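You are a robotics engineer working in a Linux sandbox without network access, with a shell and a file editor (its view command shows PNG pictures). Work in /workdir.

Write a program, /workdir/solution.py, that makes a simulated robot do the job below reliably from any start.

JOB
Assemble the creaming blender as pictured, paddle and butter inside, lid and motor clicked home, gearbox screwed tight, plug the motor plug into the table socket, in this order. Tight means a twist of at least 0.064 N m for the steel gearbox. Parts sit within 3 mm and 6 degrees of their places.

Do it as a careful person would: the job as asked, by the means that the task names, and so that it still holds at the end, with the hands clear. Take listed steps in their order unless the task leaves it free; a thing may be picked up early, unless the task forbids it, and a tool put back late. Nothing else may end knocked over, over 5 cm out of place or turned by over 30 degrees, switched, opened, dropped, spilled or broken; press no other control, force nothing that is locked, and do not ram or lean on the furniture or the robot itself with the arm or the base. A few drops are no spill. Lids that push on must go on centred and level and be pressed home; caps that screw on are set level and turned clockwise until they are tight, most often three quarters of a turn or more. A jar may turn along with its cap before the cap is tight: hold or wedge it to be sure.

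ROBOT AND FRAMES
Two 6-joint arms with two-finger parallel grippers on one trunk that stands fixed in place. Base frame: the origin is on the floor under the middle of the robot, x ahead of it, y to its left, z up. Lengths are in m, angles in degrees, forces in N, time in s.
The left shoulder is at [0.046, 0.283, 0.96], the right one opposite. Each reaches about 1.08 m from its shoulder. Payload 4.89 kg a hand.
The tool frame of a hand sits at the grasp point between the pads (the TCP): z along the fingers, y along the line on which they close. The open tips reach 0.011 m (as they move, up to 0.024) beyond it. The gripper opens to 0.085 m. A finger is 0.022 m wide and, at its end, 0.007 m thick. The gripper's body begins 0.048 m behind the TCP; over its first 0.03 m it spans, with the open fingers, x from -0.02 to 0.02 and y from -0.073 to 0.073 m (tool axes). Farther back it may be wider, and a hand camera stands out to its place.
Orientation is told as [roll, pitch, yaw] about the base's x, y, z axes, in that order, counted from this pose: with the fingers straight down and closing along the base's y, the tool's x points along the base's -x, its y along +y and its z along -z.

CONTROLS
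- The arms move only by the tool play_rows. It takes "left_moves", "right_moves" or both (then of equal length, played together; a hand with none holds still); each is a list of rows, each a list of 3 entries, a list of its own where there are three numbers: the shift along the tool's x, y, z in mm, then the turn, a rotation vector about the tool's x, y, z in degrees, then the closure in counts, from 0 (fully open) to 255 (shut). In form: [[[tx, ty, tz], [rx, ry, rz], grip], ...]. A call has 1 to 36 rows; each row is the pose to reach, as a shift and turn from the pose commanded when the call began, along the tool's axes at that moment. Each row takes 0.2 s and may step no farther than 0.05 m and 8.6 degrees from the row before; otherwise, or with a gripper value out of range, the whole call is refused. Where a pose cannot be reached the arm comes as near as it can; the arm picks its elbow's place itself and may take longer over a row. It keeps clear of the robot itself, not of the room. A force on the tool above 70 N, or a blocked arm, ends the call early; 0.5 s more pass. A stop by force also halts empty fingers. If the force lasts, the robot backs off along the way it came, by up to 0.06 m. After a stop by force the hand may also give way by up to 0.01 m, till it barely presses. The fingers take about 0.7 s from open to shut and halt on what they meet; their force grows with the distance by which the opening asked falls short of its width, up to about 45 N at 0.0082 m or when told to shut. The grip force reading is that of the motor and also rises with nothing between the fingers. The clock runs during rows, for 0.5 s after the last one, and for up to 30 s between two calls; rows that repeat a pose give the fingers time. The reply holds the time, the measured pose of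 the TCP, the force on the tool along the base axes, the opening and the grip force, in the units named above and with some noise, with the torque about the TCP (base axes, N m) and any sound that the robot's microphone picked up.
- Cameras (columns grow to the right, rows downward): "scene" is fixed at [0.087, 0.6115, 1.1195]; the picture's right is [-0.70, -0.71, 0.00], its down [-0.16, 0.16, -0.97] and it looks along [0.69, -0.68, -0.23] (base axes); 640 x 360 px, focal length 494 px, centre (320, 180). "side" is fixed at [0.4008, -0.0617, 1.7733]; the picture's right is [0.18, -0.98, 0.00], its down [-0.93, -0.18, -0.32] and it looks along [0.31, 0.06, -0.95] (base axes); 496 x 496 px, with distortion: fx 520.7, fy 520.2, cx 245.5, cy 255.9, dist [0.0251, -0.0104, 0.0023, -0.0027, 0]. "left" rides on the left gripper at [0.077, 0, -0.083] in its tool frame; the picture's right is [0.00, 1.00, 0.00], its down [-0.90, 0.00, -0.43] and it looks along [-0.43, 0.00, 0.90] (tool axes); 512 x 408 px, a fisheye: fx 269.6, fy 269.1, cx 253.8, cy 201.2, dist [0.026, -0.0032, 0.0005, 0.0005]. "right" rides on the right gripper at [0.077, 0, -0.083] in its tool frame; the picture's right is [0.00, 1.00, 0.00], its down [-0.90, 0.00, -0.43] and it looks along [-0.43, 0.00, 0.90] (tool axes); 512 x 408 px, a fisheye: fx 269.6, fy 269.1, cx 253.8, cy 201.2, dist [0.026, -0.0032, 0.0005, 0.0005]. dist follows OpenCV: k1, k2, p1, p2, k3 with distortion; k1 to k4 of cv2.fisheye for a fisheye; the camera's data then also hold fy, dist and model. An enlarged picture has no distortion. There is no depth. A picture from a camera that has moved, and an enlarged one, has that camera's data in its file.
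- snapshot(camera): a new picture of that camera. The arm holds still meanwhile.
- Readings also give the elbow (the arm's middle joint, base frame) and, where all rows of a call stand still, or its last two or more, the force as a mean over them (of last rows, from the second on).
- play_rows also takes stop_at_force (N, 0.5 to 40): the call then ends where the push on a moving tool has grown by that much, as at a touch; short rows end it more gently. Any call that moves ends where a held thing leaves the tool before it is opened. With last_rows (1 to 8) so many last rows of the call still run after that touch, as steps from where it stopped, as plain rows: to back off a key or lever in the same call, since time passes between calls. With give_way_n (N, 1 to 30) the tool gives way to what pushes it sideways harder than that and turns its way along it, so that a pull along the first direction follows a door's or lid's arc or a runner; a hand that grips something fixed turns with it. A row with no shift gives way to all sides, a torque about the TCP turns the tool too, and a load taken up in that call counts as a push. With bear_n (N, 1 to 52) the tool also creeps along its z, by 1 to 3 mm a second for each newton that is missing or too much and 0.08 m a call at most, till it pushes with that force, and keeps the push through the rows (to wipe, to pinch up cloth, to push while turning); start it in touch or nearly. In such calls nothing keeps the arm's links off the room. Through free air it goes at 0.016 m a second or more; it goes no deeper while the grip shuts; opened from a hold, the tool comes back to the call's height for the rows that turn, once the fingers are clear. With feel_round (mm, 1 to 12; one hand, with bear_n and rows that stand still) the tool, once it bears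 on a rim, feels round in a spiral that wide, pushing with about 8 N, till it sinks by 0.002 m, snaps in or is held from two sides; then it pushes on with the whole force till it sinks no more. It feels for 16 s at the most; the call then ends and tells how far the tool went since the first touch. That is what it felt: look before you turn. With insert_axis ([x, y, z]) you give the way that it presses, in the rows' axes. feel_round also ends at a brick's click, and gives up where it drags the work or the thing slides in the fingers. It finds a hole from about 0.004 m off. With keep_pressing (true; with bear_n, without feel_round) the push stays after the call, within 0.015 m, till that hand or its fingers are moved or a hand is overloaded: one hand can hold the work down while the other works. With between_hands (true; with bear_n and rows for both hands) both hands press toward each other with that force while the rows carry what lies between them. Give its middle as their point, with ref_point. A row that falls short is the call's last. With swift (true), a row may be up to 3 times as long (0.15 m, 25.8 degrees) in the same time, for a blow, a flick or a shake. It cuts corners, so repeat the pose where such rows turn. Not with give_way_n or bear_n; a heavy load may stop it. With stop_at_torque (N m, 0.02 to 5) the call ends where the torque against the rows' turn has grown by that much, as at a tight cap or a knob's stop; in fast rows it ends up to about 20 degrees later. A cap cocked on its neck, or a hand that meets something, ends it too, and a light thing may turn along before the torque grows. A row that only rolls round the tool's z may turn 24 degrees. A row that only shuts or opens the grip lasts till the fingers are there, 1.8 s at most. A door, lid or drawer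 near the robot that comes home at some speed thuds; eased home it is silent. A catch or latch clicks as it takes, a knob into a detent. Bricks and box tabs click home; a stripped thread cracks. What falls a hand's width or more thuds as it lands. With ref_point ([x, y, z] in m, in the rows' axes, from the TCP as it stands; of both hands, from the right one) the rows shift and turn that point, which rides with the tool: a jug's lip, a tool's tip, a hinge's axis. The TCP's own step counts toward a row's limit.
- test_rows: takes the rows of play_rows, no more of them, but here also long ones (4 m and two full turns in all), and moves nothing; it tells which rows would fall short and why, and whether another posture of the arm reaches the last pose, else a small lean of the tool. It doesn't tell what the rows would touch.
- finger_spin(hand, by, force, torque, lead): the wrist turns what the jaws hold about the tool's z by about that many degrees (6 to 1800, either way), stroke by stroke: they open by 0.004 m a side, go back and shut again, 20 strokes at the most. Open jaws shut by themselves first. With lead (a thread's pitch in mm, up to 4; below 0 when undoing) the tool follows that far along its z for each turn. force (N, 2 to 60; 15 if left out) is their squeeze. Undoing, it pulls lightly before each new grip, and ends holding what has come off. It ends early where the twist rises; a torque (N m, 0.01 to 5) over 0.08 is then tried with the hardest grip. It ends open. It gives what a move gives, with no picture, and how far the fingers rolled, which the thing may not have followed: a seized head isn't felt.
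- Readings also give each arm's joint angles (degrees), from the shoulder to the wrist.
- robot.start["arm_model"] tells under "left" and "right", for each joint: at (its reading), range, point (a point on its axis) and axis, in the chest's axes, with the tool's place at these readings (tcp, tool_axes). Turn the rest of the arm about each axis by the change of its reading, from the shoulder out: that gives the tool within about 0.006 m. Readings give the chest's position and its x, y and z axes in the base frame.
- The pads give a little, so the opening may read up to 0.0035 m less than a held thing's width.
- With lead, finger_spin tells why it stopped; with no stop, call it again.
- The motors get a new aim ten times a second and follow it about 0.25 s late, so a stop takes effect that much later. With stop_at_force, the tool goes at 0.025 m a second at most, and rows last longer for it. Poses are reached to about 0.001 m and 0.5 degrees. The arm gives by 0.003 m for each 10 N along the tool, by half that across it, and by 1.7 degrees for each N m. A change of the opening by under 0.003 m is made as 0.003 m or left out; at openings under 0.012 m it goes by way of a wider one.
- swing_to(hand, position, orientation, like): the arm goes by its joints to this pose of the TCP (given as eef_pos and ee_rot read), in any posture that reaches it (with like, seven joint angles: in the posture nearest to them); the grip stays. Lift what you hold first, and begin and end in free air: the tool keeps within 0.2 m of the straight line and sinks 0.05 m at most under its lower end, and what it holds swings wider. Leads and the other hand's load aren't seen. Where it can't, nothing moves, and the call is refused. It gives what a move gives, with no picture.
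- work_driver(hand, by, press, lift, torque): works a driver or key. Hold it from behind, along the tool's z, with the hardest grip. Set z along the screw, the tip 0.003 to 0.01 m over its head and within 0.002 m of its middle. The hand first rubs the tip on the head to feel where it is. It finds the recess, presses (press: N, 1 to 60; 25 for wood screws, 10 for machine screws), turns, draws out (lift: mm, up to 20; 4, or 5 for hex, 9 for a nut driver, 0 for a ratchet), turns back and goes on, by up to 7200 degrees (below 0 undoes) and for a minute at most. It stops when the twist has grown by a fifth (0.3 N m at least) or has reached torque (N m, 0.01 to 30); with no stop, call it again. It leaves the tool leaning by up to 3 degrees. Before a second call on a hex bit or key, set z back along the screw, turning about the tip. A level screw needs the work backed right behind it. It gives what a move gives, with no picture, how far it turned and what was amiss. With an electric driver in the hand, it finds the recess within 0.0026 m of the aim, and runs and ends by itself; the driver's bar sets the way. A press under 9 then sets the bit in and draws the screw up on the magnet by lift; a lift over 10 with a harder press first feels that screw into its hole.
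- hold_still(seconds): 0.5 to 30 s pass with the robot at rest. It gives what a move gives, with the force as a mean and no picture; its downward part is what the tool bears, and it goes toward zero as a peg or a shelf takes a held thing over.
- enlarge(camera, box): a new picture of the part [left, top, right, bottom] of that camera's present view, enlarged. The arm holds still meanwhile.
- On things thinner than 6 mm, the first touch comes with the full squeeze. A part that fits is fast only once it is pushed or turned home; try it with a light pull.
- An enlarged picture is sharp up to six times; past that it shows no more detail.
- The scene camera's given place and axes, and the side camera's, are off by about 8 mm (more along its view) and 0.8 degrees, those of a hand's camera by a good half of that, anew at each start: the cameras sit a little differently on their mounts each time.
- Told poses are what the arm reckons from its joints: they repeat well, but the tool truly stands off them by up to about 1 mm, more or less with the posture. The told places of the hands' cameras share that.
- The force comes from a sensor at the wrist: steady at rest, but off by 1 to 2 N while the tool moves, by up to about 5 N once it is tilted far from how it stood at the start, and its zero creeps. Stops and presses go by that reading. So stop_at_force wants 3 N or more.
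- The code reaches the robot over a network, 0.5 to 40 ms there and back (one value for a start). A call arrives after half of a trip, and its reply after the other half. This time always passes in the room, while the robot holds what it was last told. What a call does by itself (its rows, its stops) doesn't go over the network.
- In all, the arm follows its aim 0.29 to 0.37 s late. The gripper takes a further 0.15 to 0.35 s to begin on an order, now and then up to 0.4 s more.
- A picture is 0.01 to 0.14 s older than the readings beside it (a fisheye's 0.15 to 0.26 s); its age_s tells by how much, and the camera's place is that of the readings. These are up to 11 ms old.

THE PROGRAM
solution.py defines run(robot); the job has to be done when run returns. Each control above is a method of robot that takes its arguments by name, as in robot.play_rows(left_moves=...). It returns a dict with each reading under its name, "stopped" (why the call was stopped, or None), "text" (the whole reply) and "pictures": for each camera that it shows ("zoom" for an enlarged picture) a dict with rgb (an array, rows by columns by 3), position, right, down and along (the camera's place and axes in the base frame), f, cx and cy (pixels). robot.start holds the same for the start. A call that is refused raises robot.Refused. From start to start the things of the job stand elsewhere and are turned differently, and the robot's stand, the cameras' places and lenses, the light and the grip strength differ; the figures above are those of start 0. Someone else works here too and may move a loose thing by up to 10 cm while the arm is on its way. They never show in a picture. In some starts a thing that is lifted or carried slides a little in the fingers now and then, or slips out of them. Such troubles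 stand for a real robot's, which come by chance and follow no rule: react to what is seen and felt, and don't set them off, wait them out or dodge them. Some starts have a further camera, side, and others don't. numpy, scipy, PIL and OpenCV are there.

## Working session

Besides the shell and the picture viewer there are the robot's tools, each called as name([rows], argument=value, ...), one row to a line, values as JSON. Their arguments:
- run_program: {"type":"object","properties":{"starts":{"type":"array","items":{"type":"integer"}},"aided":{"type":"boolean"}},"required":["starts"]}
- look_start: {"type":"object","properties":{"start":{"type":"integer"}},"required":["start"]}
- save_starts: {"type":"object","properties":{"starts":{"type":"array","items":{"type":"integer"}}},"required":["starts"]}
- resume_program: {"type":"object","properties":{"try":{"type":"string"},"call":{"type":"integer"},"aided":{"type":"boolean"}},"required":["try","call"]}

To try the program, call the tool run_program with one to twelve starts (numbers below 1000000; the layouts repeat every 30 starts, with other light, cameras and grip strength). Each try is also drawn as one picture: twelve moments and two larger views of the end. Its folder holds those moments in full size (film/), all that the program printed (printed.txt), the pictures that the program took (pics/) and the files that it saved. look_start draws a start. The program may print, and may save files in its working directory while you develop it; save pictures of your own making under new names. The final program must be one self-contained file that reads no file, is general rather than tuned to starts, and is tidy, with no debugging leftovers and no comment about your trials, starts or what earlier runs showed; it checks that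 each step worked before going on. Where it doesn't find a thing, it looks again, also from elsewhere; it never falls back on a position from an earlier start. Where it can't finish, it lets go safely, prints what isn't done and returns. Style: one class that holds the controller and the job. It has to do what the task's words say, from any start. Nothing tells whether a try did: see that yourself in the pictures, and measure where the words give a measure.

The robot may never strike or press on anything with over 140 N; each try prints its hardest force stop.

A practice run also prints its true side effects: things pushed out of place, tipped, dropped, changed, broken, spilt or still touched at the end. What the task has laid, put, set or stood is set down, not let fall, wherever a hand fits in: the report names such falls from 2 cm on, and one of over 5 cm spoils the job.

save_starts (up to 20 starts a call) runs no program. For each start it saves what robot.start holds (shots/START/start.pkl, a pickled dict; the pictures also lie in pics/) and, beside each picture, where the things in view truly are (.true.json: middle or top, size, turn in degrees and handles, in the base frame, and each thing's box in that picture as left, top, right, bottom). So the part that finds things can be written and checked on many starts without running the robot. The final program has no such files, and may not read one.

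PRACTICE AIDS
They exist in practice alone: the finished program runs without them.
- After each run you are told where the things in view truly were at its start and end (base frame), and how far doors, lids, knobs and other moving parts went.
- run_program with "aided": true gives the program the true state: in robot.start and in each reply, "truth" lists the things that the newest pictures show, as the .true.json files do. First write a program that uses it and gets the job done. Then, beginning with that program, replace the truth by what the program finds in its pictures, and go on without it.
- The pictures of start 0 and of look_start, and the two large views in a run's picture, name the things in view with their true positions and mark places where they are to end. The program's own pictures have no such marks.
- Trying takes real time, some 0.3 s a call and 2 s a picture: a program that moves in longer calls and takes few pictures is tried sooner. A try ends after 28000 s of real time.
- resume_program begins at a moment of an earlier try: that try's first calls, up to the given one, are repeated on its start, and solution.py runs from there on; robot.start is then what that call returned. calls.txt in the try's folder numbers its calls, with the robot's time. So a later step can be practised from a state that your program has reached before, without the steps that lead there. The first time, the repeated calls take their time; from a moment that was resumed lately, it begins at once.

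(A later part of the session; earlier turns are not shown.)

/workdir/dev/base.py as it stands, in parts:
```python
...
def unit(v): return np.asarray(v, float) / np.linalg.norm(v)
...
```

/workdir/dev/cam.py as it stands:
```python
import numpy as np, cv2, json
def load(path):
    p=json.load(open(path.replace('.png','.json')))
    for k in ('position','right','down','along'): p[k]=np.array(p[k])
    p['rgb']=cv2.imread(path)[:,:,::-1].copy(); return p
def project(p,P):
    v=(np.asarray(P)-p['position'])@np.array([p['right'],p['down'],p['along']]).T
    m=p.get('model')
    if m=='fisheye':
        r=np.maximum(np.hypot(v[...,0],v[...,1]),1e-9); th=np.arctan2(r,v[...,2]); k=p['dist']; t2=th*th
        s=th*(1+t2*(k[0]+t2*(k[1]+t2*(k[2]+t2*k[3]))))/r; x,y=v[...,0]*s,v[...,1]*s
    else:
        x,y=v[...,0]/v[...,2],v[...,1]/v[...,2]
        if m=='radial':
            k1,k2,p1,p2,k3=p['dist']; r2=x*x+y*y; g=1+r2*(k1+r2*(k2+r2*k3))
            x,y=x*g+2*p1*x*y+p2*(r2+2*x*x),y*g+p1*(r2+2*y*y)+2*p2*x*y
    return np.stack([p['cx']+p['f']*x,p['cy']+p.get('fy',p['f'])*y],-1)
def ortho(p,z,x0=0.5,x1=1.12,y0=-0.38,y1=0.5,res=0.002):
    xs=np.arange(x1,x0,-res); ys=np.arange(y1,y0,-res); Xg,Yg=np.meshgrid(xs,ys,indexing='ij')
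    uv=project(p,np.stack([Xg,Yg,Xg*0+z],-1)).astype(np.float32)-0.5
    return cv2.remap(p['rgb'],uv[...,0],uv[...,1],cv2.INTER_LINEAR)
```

run_program(starts=[30,32,34,50,51,53], aided=true)

```text
start 30: the program ran to its end; ended at 72 s after 60 calls; force stops 0; side effects: none; picture: runs/010_start30/film.png
truly, at the start (base frame, m): round creaming tub middle [0.766, 0.04, 0.782], turned -86.0 degrees; creaming paddle middle [0.78, 0.215, 0.786], turned -49.0 degrees; butter cube middle [0.664, 0.228, 0.757], turned -84.0 degrees; butter cube middle [0.665, 0.174, 0.757], turned -93.0 degrees; creaming tub lid middle [0.936, 0.209, 0.757], turned -83.0 degrees; steel gearbox middle [0.907, 0.041, 0.763], turned 100.0 degrees; blender motor middle [0.627, -0.147, 0.765], turned -62.0 degrees; motor plug middle [0.711, -0.225, 0.749], turned -82.0 degrees; table socket middle [0.846, -0.245, 0.784], turned -90.0 degrees; motor cord middle [0.742, -0.247, 0.751]; butter plate middle [0.664, 0.201, 0.744], turned -89.0 degrees; brownie middle [0.73, 0.38, 0.752], turned -96.0 degrees
truly, at the end (base frame, m): round creaming tub middle [0.766, 0.04, 0.782], turned -86.0 degrees; creaming paddle middle [0.78, 0.215, 0.786], turned -49.0 degrees; butter cube middle [0.664, 0.228, 0.757], turned -84.0 degrees; butter cube middle [0.665, 0.174, 0.757], turned -93.0 degrees; creaming tub lid middle [0.936, 0.209, 0.757], turned -83.0 degrees; steel gearbox middle [0.907, 0.041, 0.763], turned 100.0 degrees; blender motor middle [0.627, -0.147, 0.765], turned -62.0 degrees; motor plug middle [0.711, -0.225, 0.749], turned -82.0 degrees; table socket middle [0.846, -0.245, 0.784], turned -90.0 degrees; motor cord middle [0.742, -0.247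, 0.751]; motor holder middle [0.91, -0.13, 0.75], turned -90.0 degrees; brownie middle [0.73, 0.38, 0.752], turned -96.0 degrees; butter plate middle [0.664, 0.201, 0.744], turned -89.0 degrees; pink cake box right inner wall middle [0.733, 0.474, 0.741], turned to 0.0 degrees (shut 90.0, open 0.0); pink cake box right wall top middle [0.733, 0.505, 0.741], turned to -0.0 degrees (shut 90.0, open 0.0); pink cake box right outer wall middle [0.733, 0.537, 0.741], turned to -0.0 degrees (shut 90.0, open 0.0)
truly, parts that move: pink cake box right inner wall turns from 90 (shut) to 0 (open) degrees: 0 at the start, 0 to 0 on the way, 0 at the end; pink cake box right wall top turns from 90 (shut) to 0 (open) degrees: -0 at the start, -0 to -0 on the way, -0 at the end; pink cake box right outer wall turns from 90 (shut) to 0 (open) degrees: -0 at the start, -0 to -0 on the way, -0 at the end; pink cake box right front ear turns from 90 (shut) to 0 (open) degrees: -0 at the start, -0 to -0 on the way, -0 at the end; pink cake box right back ear turns from 90 (shut) to 0 (open) degrees: 0 at the start, 0 to 0 on the way, 0 at the end; pink cake box right lid wing turns from 90 (shut) to 0 (open) degrees: 0 at the start, 0 to 0 on the way, 0 at the end

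start 32: the program ran to its end; ended at 82 s after 62 calls; force stops 0; side effects: none; picture: runs/010_start32/film.png
truly, at the start (base frame, m): round creaming tub middle [0.743, 0.064, 0.782], turned 134.0 degrees; creaming paddle middle [1.045, 0.181, 0.786], turned 171.0 degrees; butter cube middle [0.86, 0.298, 0.757], turned -121.0 degrees; butter cube middle [0.828, 0.254, 0.757], turned -130.0 degrees; creaming tub lid middle [0.934, 0.011, 0.757], turned -17.0 degrees; steel gearbox middle [0.661, 0.142, 0.763], turned 137.0 degrees; blender motor middle [0.733, 0.25, 0.766], turned 12.0 degrees; motor plug middle [0.578, 0.016, 0.749], turned -135.0 degrees; table socket middle [0.637, -0.135, 0.784], turned -135.0 degrees; motor holder middle [0.764, -0.099, 0.75], turned -135.0 degrees; motor cord middle [0.597, 0.117, 0.737]
truly, at the end (base frame, m): round creaming tub middle [0.743, 0.064, 0.782], turned 134.0 degrees; creaming paddle middle [1.045, 0.181, 0.786], turned 171.0 degrees; butter cube middle [0.86, 0.298, 0.757], turned -121.0 degrees; butter cube middle [0.828, 0.254, 0.757], turned -130.0 degrees; creaming tub lid middle [0.934, 0.011, 0.757], turned -17.0 degrees; steel gearbox middle [0.661, 0.142, 0.763], turned 137.0 degrees; blender motor middle [0.733, 0.25, 0.766], turned 12.0 degrees; motor plug middle [0.578, 0.016, 0.749], turned -135.0 degrees; table socket middle [0.637, -0.135, 0.784], turned -135.0 degrees; motor holder middle [0.764, -0.099, 0.75], turned -135.0 degrees; motor cord middle [0.597, 0.117, 0.737]
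truly, parts that move: pink cake box right inner wall turns from 90 (shut) to 0 (open) degrees: 0 at the start, 0 to 0 on the way, 0 at the end; pink cake box right wall top turns from 90 (shut) to 0 (open) degrees: -0 at the start, -0 to -0 on the way, -0 at the end; pink cake box right outer wall turns from 90 (shut) to 0 (open) degrees: -0 at the start, -0 to -0 on the way, -0 at the end; pink cake box right front ear turns from 90 (shut) to 0 (open) degrees: -0 at the start, -0 to -0 on the way, -0 at the end; pink cake box right back ear turns from 90 (shut) to 0 (open) degrees: 0 at the start, 0 to 0 on the way, 0 at the end; pink cake box right lid wing turns from 90 (shut) to 0 (open) degrees: 0 at the start, 0 to 0 on the way, 0 at the end

start 34: the program ran to its end; ended at 72 s after 59 calls; force stops 0; side effects: none; picture: runs/010_start34/film.png
truly, at the start (base frame, m): round creaming tub middle [0.791, 0.095, 0.782], turned 179.0 degrees; creaming paddle middle [0.654, -0.031, 0.786], turned 158.0 degrees; butter cube middle [0.7, 0.3, 0.757], turned -85.0 degrees; butter cube middle [0.7, 0.246, 0.757], turned -94.0 degrees; creaming tub lid middle [0.96, 0.231, 0.757], turned -178.0 degrees; steel gearbox middle [0.966, 0.059, 0.763], turned 164.0 degrees; blender motor middle [0.856, -0.055, 0.838], turned -86.0 degrees; motor plug middle [0.647, -0.12, 0.749], turned -86.0 degrees; table socket middle [0.846, -0.195, 0.784], turned -90.0 degrees; motor cord middle [0.81, -0.172, 0.785]; brownie middle [0.73, 0.43, 0.752], turned -96.0 degrees; butter plate middle [0.7, 0.273, 0.744], turned -90.0 degrees; pink cake box right inner wall middle [0.733, 0.524, 0.741], turned to 0.0 degrees (shut 90.0, open 0.0); pink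 cake box right wall top middle [0.733, 0.555, 0.741], turned to -0.0 degrees (shut 90.0, open 0.0); motor holder middle [0.856, -0.055, 0.75], turned -86.0 degrees; pink cake box right outer wall middle [0.733, 0.587, 0.741], turned to -0.0 degrees (shut 90.0, open 0.0)
truly, at the end (base frame, m): round creaming tub middle [0.791, 0.095, 0.782], turned 179.0 degrees; creaming paddle middle [0.654, -0.031, 0.786], turned 158.0 degrees; butter cube middle [0.7, 0.3, 0.757], turned -85.0 degrees; butter cube middle [0.7, 0.246, 0.757], turned -94.0 degrees; creaming tub lid middle [0.96, 0.231, 0.757], turned -178.0 degrees; steel gearbox middle [0.966, 0.059, 0.763], turned 164.0 degrees; blender motor middle [0.856, -0.055, 0.838], turned -86.0 degrees; motor plug middle [0.647, -0.12, 0.749], turned -86.0 degrees; table socket middle [0.846, -0.195, 0.784], turned -90.0 degrees; motor cord middle [0.81, -0.172, 0.785]; motor holder middle [0.856, -0.055, 0.75], turned -86.0 degrees; butter plate middle [0.7, 0.273, 0.744], turned -90.0 degrees; brownie middle [0.73, 0.43, 0.752], turned -96.0 degrees; pink cake box right inner wall middle [0.733, 0.524, 0.741], turned to 0.0 degrees (shut 90.0, open 0.0); pink cake box right wall top middle [0.733, 0.555, 0.741], turned to -0.0 degrees (shut 90.0, open 0.0)
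truly, parts that move: pink cake box right inner wall turns from 90 (shut) to 0 (open) degrees: 0 at the start, 0 to 0 on the way, 0 at the end; pink cake box right wall top turns from 90 (shut) to 0 (open) degrees: -0 at the start, -0 to -0 on the way, -0 at the end; pink cake box right outer wall turns from 90 (shut) to 0 (open) degrees: -0 at the start, -0 to -0 on the way, -0 at the end; pink cake box right front ear turns from 90 (shut) to 0 (open) degrees: -0 at the start, -0 to -0 on the way, -0 at the end; pink cake box right back ear turns from 90 (shut) to 0 (open) degrees: 0 at the start, 0 to 0 on the way, 0 at the end; pink cake box right lid wing turns from 90 (shut) to 0 (open) degrees: 0 at the start, 0 to 0 on the way, 0 at the end

start 50: the program ran to its end; ended at 73 s after 60 calls; force stops 0; side effects: none; picture: runs/010_start50/film.png
truly, at the start (base frame, m): round creaming tub middle [0.81, 0.096, 0.782], turned 91.0 degrees; creaming paddle middle [0.957, 0.103, 0.786], turned 144.0 degrees; butter cube middle [0.661, 0.333, 0.757], turned -79.0 degrees; butter cube middle [0.667, 0.28, 0.757], turned -88.0 degrees; creaming tub lid middle [0.883, 0.402, 0.757], turned 179.0 degrees; steel gearbox middle [1.004, -0.024, 0.763], turned 174.0 degrees; blender motor middle [0.821, 0.235, 0.766], turned -136.0 degrees; motor plug middle [0.697, -0.08, 0.749], turned -90.0 degrees; table socket middle [0.846, -0.145, 0.784], turned -90.0 degrees; brownie middle [0.73, 0.48, 0.752], turned -96.0 degrees; butter plate middle [0.664, 0.306, 0.744], turned -84.0 degrees; pink cake box right inner wall middle [0.733, 0.574, 0.741], turned to 0.0 degrees (shut 90.0, open 0.0); motor cord middle [0.803, -0.008, 0.779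]; pink cake box right wall top middle [0.733, 0.605, 0.741], turned to -0.0 degrees (shut 90.0, open 0.0); pink cake box right front ear middle [0.661, 0.651, 0.741], turned to -0.0 degrees (shut 90.0, open 0.0); pink cake box right outer wall middle [0.733, 0.637, 0.741], turned to -0.0 degrees (shut 90.0, open 0.0)
truly, at the end (base frame, m): round creaming tub middle [0.81, 0.096, 0.782], turned 91.0 degrees; creaming paddle middle [0.957, 0.103, 0.786], turned 144.0 degrees; butter cube middle [0.661, 0.333, 0.757], turned -79.0 degrees; butter cube middle [0.667, 0.28, 0.757], turned -88.0 degrees; creaming tub lid middle [0.883, 0.402, 0.757], turned 179.0 degrees; steel gearbox middle [1.004, -0.024, 0.763], turned 174.0 degrees; blender motor middle [0.821, 0.235, 0.766], turned -136.0 degrees; motor plug middle [0.697, -0.08, 0.749], turned -90.0 degrees; table socket middle [0.846, -0.145, 0.784], turned -90.0 degrees; motor cord middle [0.803, -0.008, 0.779]; motor holder middle [0.91, -0.03, 0.75], turned -90.0 degrees; butter plate middle [0.664, 0.306, 0.744], turned -84.0 degrees; brownie middle [0.73, 0.48, 0.752], turned -96.0 degrees; pink cake box right inner wall middle [0.733, 0.574, 0.741], turned to 0.0 degrees (shut 90.0, open 0.0)
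truly, parts that move: pink cake box right inner wall turns from 90 (shut) to 0 (open) degrees: 0 at the start, 0 to 0 on the way, 0 at the end; pink cake box right wall top turns from 90 (shut) to 0 (open) degrees: -0 at the start, -0 to -0 on the way, -0 at the end; pink cake box right front ear turns from 90 (shut) to 0 (open) degrees: -0 at the start, -0 to -0 on the way, -0 at the end; pink cake box right outer wall turns from 90 (shut) to 0 (open) degrees: -0 at the start, -0 to -0 on the way, -0 at the end; pink cake box right lid wing turns from 90 (shut) to 0 (open) degrees: 0 at the start, 0 to 0 on the way, 0 at the end; pink cake box right back ear turns from 90 (shut) to 0 (open) degrees: 0 at the start, 0 to 0 on the way, 0 at the end

start 51: the program ran to its end; ended at 70 s after 60 calls; force stops 0; side effects: none; picture: runs/010_start51/film.png
truly, at the start (base frame, m): round creaming tub middle [0.932, 0.03, 0.782], turned 14.0 degrees; creaming paddle middle [0.65, 0.054, 0.786], turned -22.0 degrees; butter cube middle [0.66, 0.239, 0.757], turned -99.0 degrees; butter cube middle [0.646, 0.186, 0.757], turned -108.0 degrees; creaming tub lid middle [0.903, 0.194, 0.757], turned -95.0 degrees; steel gearbox middle [0.752, 0.067, 0.763], turned 159.0 degrees; blender motor middle [0.768, -0.117, 0.765], turned -163.0 degrees; motor plug middle [0.757, -0.244, 0.749], turned -90.0 degrees; table socket middle [0.846, -0.245, 0.784], turned -90.0 degrees; butter plate middle [0.653, 0.213, 0.744], turned -104.0 degrees; brownie middle [0.73, 0.38, 0.752], turned -96.0 degrees; pink cake box right inner wall middle [0.733, 0.474, 0.741], turned to 0.0 degrees (shut 90.0, open 0.0); motor cord middle [0.805, -0.276, 0.751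]; pink cake box right wall top middle [0.733, 0.505, 0.741], turned to -0.0 degrees (shut 90.0, open 0.0)
truly, at the end (base frame, m): round creaming tub middle [0.932, 0.03, 0.782], turned 14.0 degrees; creaming paddle middle [0.65, 0.054, 0.786], turned -22.0 degrees; butter cube middle [0.66, 0.239, 0.757], turned -99.0 degrees; butter cube middle [0.646, 0.186, 0.757], turned -108.0 degrees; creaming tub lid middle [0.903, 0.194, 0.757], turned -95.0 degrees; steel gearbox middle [0.752, 0.067, 0.763], turned 159.0 degrees; blender motor middle [0.768, -0.117, 0.765], turned -163.0 degrees; motor plug middle [0.757, -0.244, 0.749], turned -90.0 degrees; table socket middle [0.846, -0.245, 0.784], turned -90.0 degrees; motor cord middle [0.805, -0.276, 0.751]; motor holder middle [0.91, -0.13, 0.75], turned -90.0 degrees; brownie middle [0.73, 0.38, 0.752], turned -96.0 degrees; butter plate middle [0.653, 0.213, 0.744], turned -104.0 degrees; pink cake box right inner wall middle [0.733, 0.474, 0.741], turned to 0.0 degrees (shut 90.0, open 0.0); pink cake box right front ear middle [0.661, 0.551, 0.741], turned to -0.0 degrees (shut 90.0, open 0.0); pink cake box right wall top middle [0.733, 0.505, 0.741], turned to -0.0 degrees (shut 90.0, open 0.0)
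truly, parts that move: pink cake box right inner wall turns from 90 (shut) to 0 (open) degrees: 0 at the start, 0 to 0 on the way, 0 at the end; pink cake box right wall top turns from 90 (shut) to 0 (open) degrees: -0 at the start, -0 to -0 on the way, -0 at the end; pink cake box right outer wall turns from 90 (shut) to 0 (open) degrees: -0 at the start, -0 to -0 on the way, -0 at the end; pink cake box right front ear turns from 90 (shut) to 0 (open) degrees: -0 at the start, -0 to -0 on the way, -0 at the end; pink cake box right back ear turns from 90 (shut) to 0 (open) degrees: 0 at the start, 0 to 0 on the way, 0 at the end; pink cake box right lid wing turns from 90 (shut) to 0 (open) degrees: 0 at the start, 0 to 0 on the way, 0 at the end

start 53: the program ran to its end; ended at 74 s after 60 calls; force stops 0; side effects: none; picture: runs/010_start53/film.png
truly, at the start (base frame, m): round creaming tub middle [0.696, 0.023, 0.782], turned 111.0 degrees; creaming paddle middle [0.883, 0.303, 0.786], turned 53.0 degrees; butter cube middle [0.669, 0.255, 0.757], turned -95.0 degrees; butter cube middle [0.66, 0.202, 0.757], turned -104.0 degrees; creaming tub lid middle [0.901, 0.15, 0.757], turned -169.0 degrees; steel gearbox middle [0.768, -0.135, 0.763], turned -96.0 degrees; blender motor middle [0.935, 0.016, 0.767], turned 39.0 degrees; motor plug middle [0.695, -0.158, 0.749], turned -93.0 degrees; table socket middle [0.846, -0.245, 0.784], turned -90.0 degrees; butter plate middle [0.665, 0.228, 0.744], turned -100.0 degrees; brownie middle [0.73, 0.38, 0.752], turned -96.0 degrees; motor cord middle [0.833, -0.161, 0.746]
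truly, at the end (base frame, m): round creaming tub middle [0.696, 0.023, 0.782], turned 111.0 degrees; creaming paddle middle [0.883, 0.303, 0.786], turned 53.0 degrees; butter cube middle [0.669, 0.255, 0.757], turned -95.0 degrees; butter cube middle [0.66, 0.202, 0.757], turned -104.0 degrees; creaming tub lid middle [0.901, 0.15, 0.757], turned -169.0 degrees; steel gearbox middle [0.768, -0.135, 0.763], turned -96.0 degrees; blender motor middle [0.935, 0.016, 0.767], turned 39.0 degrees; motor plug middle [0.695, -0.158, 0.749], turned -93.0 degrees; table socket middle [0.846, -0.245, 0.784], turned -90.0 degrees; motor cord middle [0.833, -0.161, 0.746]; motor holder middle [0.91, -0.13, 0.75], turned -90.0 degrees; brownie middle [0.73, 0.38, 0.752], turned -96.0 degrees; butter plate middle [0.665, 0.228, 0.744], turned -100.0 degrees; pink cake box right inner wall middle [0.733, 0.474, 0.741], turned to 0.0 degrees (shut 90.0, open 0.0); pink cake box right front ear middle [0.661, 0.551, 0.741], turned to -0.0 degrees (shut 90.0, open 0.0); pink cake box right wall top middle [0.733, 0.505, 0.741], turned to -0.0 degrees (shut 90.0, open 0.0)
truly, parts that move: pink cake box right inner wall turns from 90 (shut) to 0 (open) degrees: 0 at the start, 0 to 0 on the way, 0 at the end; pink cake box right wall top turns from 90 (shut) to 0 (open) degrees: -0 at the start, -0 to -0 on the way, -0 at the end; pink cake box right outer wall turns from 90 (shut) to 0 (open) degrees: -0 at the start, -0 to -0 on the way, -0 at the end; pink cake box right front ear turns from 90 (shut) to 0 (open) degrees: -0 at the start, -0 to -0 on the way, -0 at the end; pink cake box right lid wing turns from 90 (shut) to 0 (open) degrees: 0 at the start, 0 to 0 on the way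, 0 at the end; pink cake box right back ear turns from 90 (shut) to 0 (open) degrees: 0 at the start, 0 to 0 on the way, 0 at the end
```

```bash
cd /workdir; cat runs/010_*/printed.txt | cut -c1-200; python3 - <<'E'
import pickle,cv2,numpy as np
D={s:pickle.load(open(f'runs/010_start{s}/data.pkl','rb')) for s in (30,32,34,50,51,53)}
print([list(d['start']['pictures']) for d in D.values()])
ims=[]
for s,names in ((50,['round','paddle','gear','blender','socket']),(51,['plug','blender','lid','gear','butter']),(53,['lid','blender','plug','paddle','round'])):
    for n in names:
        z=[z for t,a,z in D[s]['close'] if n in t['name']][0]; ims.append(cv2.resize(z['rgb'][:,:,::-1],(360,360),interpolation=cv2.INTER_AREA))
cv2.imwrite('/tmp/a.png',np.vstack([np.hstack(ims[r*5:r*5+5]) for r in range(3)]))
E
```

```text
[['scene', 'right', 'left', 'side'], ['scene', 'right', 'left', 'side'], ['scene', 'right', 'left', 'side'], ['scene', 'right', 'left', 'side'], ['scene', 'right', 'left', 'side'], ['scene', 'right', 'left', 'side']]
```

View /tmp/a.png

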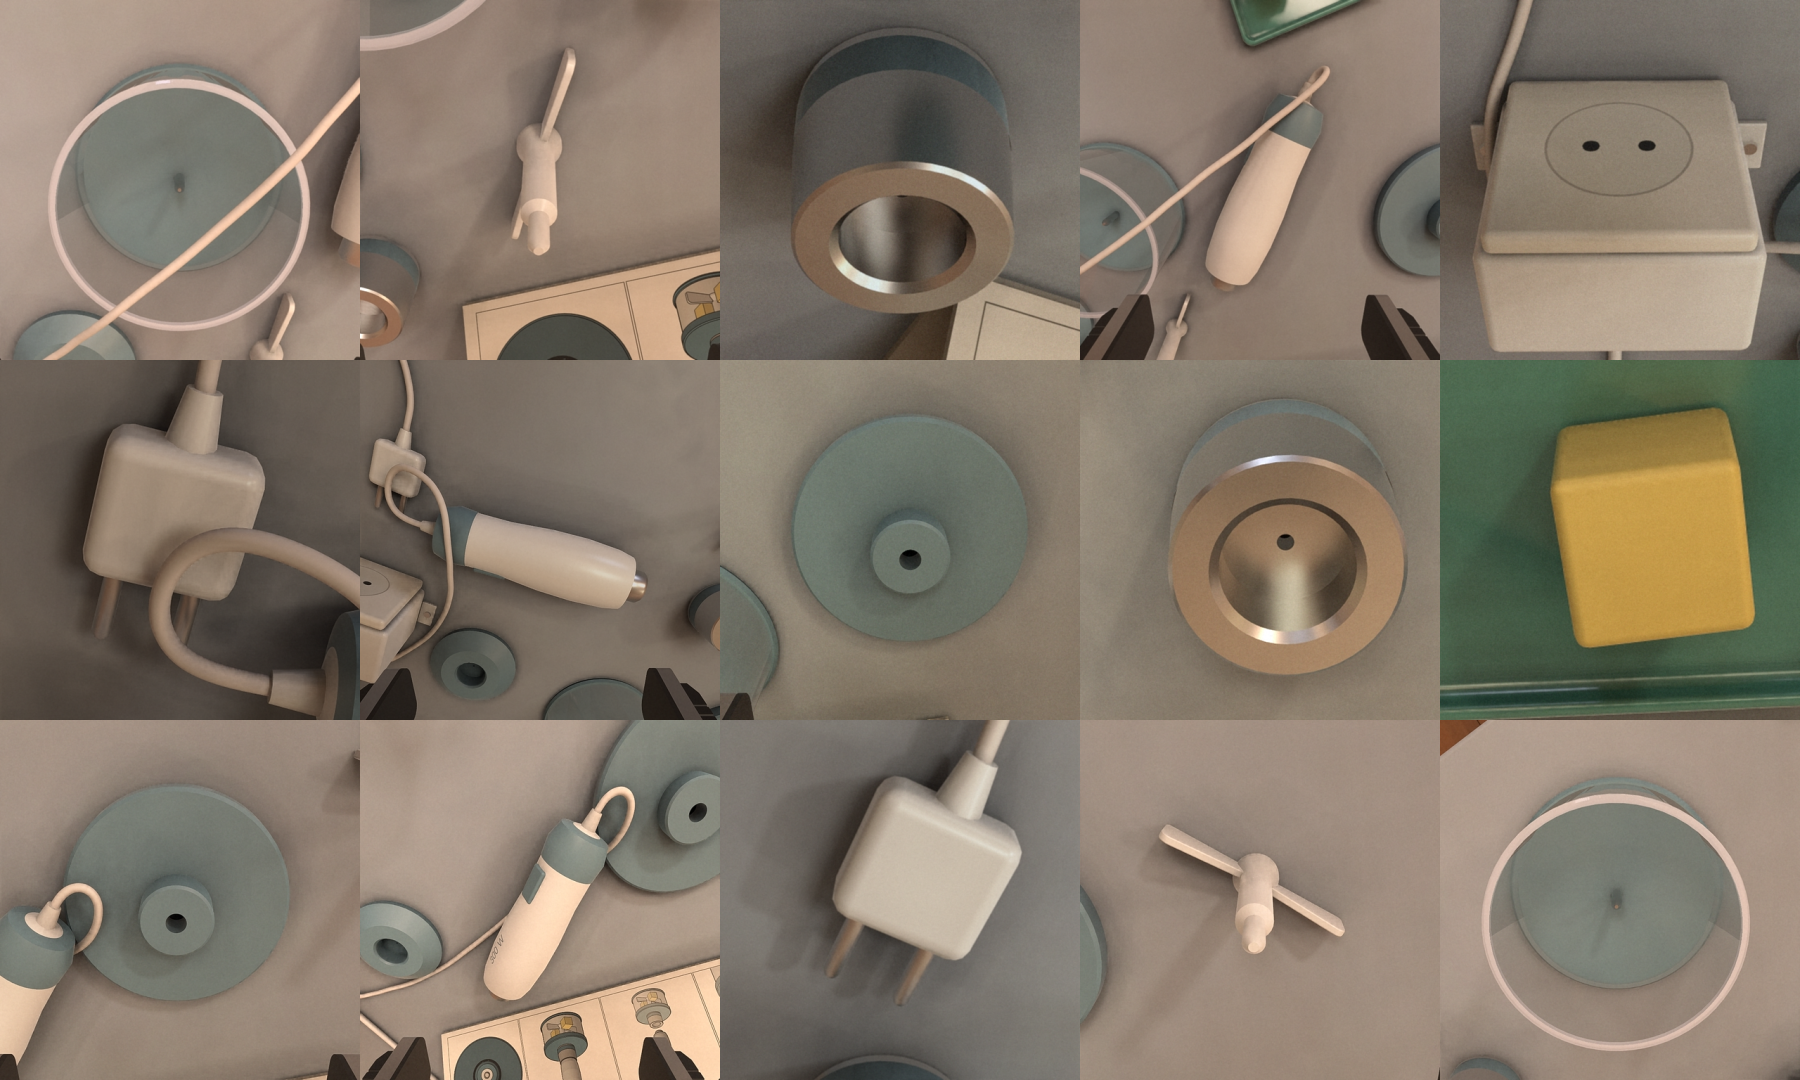

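```bash
cd /workdir/dev; cat > cal.py <<'E'
import pickle,cv2,numpy as np,time,glob
from base import *
from cam import project
from scipy.optimize import least_squares
def rays(p,uv):
    xy=(uv-[p['cx'],p['cy']])/[p['f'],p.get('fy',p['f'])]
    if p.get('model')!='fisheye': v=np.c_[xy,np.ones(len(xy))]; return v/np.linalg.norm(v,axis=1)[:,None]
    r=np.maximum(np.linalg.norm(xy,axis=1),1e-9); th=r.copy(); k=p['dist']
    for _ in range(6): t2=th*th; th=r/(1+t2*(k[0]+t2*(k[1]+t2*(k[2]+t2*k[3]))))
    return np.c_[xy*(np.sin(th)/r)[:,None],np.cos(th)]
def axes(p): return np.array([p['right'],p['down'],p['along']]).T
def feats(p):
    g=cv2.cvtColor(p['rgb'],cv2.COLOR_RGB2GRAY); H,W=g.shape
    m=np.full(g.shape,255,np.uint8); m[245:,:190]=0; m[245:,-190:]=0; m[370:]=0
    k,d=cv2.SIFT_create(contrastThreshold=0.012,enable_precise_upscale=True).detectAndCompute(g,m)
    uv=np.array([x.pt for x in k])+0.5; sz=np.array([x.size for x in k]); ok=sz<9
    d=np.sqrt(d/d.sum(1,keepdims=True))
    return rays(p,uv[ok]),d[ok]
def calibrate(pics,verbose=True):
    F=[feats(p) for p in pics]; A=np.array([axes(p) for p in pics]); C=np.array([p['position'] for p in pics])
    I,J,a,b=[],[],[],[]
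    for i in range(len(pics)):
        for j in range(i):
            ra,rb=F[i][0]@A[i].T,F[j][0]@A[j].T; t=unit(C[i]-C[j]); n=np.cross(t,ra); n/=np.linalg.norm(n,axis=1)[:,None]
            S=F[i][1]@F[j][1].T; S[np.abs(n@rb.T)>0.07]=0
            m=S.argmax(1); s=np.sort(S,1)[:,-2:]; dist=np.sqrt(np.maximum(2-2*s,0))
            ok=(S.argmax(0)[m]==np.arange(len(m)))&(dist[:,1]<0.75*dist[:,0])&(dist[:,1]<0.5)
            I+= [i]*ok.sum(); J+=[j]*ok.sum(); a.append(F[i][0][ok]); b.append(F[j][0][m[ok]])
    I,J,a,b=np.array(I),np.array(J),np.vstack(a),np.vstack(b)
    def res(x):
        B=A@Rot.from_rotvec(x[3:]).as_matrix(); P=C+A@x[:3]
        ra,rb=np.einsum('nij,nj->ni',B[I],a),np.einsum('nij,nj->ni',B[J],b); t=P[I]-P[J]
        na,nb=np.cross(t,ra),np.cross(t,rb)
        return (na*rb).sum(1)/np.sqrt((na*na).sum(1)+(nb*nb).sum(1))*270
    x=np.zeros(6)
    for sc in (3,1,0.3):
        r=least_squares(lambda x:np.r_[res(x),x[:3]/0.05,x[3:]/0.1],x,loss='cauchy',f_scale=sc,x_scale=0.005); x=r.x
    e=res(x); inl=np.abs(e)<0.8; Jm=r.jac; cov=np.linalg.inv(Jm.T@Jm)*np.mean(e[inl]**2)
    if verbose: print(len(e),inl.sum(),'rms %.2f'%np.sqrt(np.mean(e[inl]**2)),np.round(x[:3]*1000,2),np.round(np.degrees(x[3:]),2),'sd',np.round(np.sqrt(np.diag(cov))[:3]*1000,2),np.round(np.degrees(np.sqrt(np.diag(cov))[3:]),3))
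    return x
def fixed(p,x):
    q=dict(p); A=axes(p); q['position']=p['position']+A@x[:3]; q['right'],q['down'],q['along']=(A@Rot.from_rotvec(x[3:]).as_matrix()).T; return q
if __name__=='__main__':
    for f in sorted(glob.glob('../runs/010_*/data.pkl')):
        d=pickle.load(open(f,'rb')); d['cal']={}
        for h in('left','right'):
            pics=[p for p in d['survey'] if p['hand']==h]; t=time.time()
            print(f[-16:-9],h,end=' '); x=calibrate(pics); d['cal'][h]=x
            if '30' in f: calibrate(pics+[a for t,a,z in d['close'] if a['hand']==h]);  calibrate([pics[i] for i in (0,2,3,5)])
        pickle.dump(d,open(f,'wb'))
E
time python3 cal.py
```

```text
start30 left 741 422 rms 0.34 [-2.22  1.55  3.8 ] [ 0.02  0.12 -0.01] sd [0.22 0.3  0.56] [0.034 0.029 0.047]
1692 806 rms 0.34 [-1.91  1.45  5.01] [ 0.01  0.1  -0.04] sd [0.13 0.18 0.32] [0.022 0.018 0.026]
338 189 rms 0.31 [-2.33  1.18  3.79] [-0.04  0.1   0.09] sd [0.31 0.39 0.98] [0.043 0.052 0.078]
start30 right 1054 642 rms 0.34 [ 0.33  0.89 -2.97] [-0.05 -0.18 -0.5 ] sd [0.18 0.25 0.42] [0.027 0.026 0.046]
1746 949 rms 0.36 [ 0.27  0.53 -2.48] [-0.09 -0.14 -0.61] sd [0.14 0.22 0.31] [0.025 0.02  0.03 ]
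402 241 rms 0.34 [ 0.63  1.23 -2.84] [-0.08 -0.27 -0.38] sd [0.32 0.41 0.98] [0.052 0.055 0.085]
start32 left 896 485 rms 0.33 [-1.65 -3.99  2.27] [-0.09 -0.04  0.28] sd [0.2  0.31 0.44] [0.028 0.027 0.045]
start32 right 843 488 rms 0.35 [ 3.33 -1.4  -6.49] [ 0.14  0.37 -0.11] sd [0.2  0.28 0.35] [0.048 0.034 0.051]
start34 left 964 609 rms 0.31 [-0.16  1.47  6.82] [-0.43 -0.35  0.39] sd [0.21 0.24 0.28] [0.03  0.025 0.034]
start34 right 582 329 rms 0.30 [-4.28  1.59  4.65] [ 0.44 -0.34 -0.25] sd [0.18 0.24 0.48] [0.024 0.024 0.045]
start50 left 893 584 rms 0.32 [ 2.02  3.03 -8.43] [ 0.26 -0.03 -0.  ] sd [0.17 0.24 0.33] [0.028 0.023 0.037]
start50 right 646 311 rms 0.38 [ 0.53  3.93 -2.93] [0.16 0.05 0.18] sd [0.26 0.43 0.46] [0.043 0.041 0.058]
start51 left 706 406 rms 0.36 [-4.82  1.87  5.1 ] [-0.16  0.24  0.29] sd [0.33 0.34 0.58] [0.041 0.045 0.053]
start51 right 632 345 rms 0.32 [ 4.5  -0.85  0.01] [ 0.03 -0.08  0.02] sd [0.19 0.31 0.43] [0.036 0.03  0.052]
start53 left 671 409 rms 0.33 [ 2.25 -0.15 -3.63] [-0.29  0.14 -0.  ] sd [0.21 0.32 0.43] [0.039 0.029 0.047]
start53 right 940 558 rms 0.34 [-0.33 -0.71 -4.95] [-0.36 -0.02 -0.1 ] sd [0.17 0.29 0.45] [0.035 0.026 0.045]
real	0m5.614s
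user	0m8.926s
sys	0m0.528s
```

```bash
cd /workdir/dev; cat > t1.py <<'E'
from cal import *
import warnings; warnings.simplefilter('ignore')
res=0.002; xs=np.arange(1.14,0.48,-res); ys=np.arange(0.52,-0.38,-res); Xg,Yg=np.meshgrid(xs,ys,indexing='ij')
def sl(p,z,img):
    uv=project(p,np.stack([Xg,Yg,Xg*0+z],-1)).astype(np.float32)-0.5
    return cv2.remap(img,uv[...,0],uv[...,1],cv2.INTER_LINEAR,borderValue=(np.nan,)*3)
rows=[]
for s in (32,34,50):
    d=pickle.load(open(f'../runs/010_start{s}/data.pkl','rb')); pics=[fixed(p,d['cal'][p['hand']]) for p in d['survey']]
    L=[]
    for p in pics:
        l=np.log(p['rgb'].astype(np.float32)+4); l[255:,:175]=np.nan; l[255:,-175:]=np.nan; l[385:]=np.nan
        o=sl(p,0.74,l)[(np.hypot(Xg-0.82,Yg-0.05)<0.22)]; L.append(l-np.nanmedian(o,0))
    row=[]
    for z in (0.755,0.786,0.825):
        S=np.array([sl(p,z,l) for p,l in zip(pics,L)]); m=np.nanmedian(S,0)
        row.append(np.nan_to_num(np.clip(128*np.exp(m),0,255)).astype(np.uint8)[:,:,::-1])
    n=np.isfinite(S[...,0]).sum(0); row.append(np.dstack([(n*21).astype(np.uint8)]*3))
    rows.append(np.hstack(row))
cv2.imwrite('/tmp/a.png',np.vstack(rows))
E
time python3 t1.py
```

```text
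real	0m2.650s
user	0m2.669s
sys	0m0.307s
```

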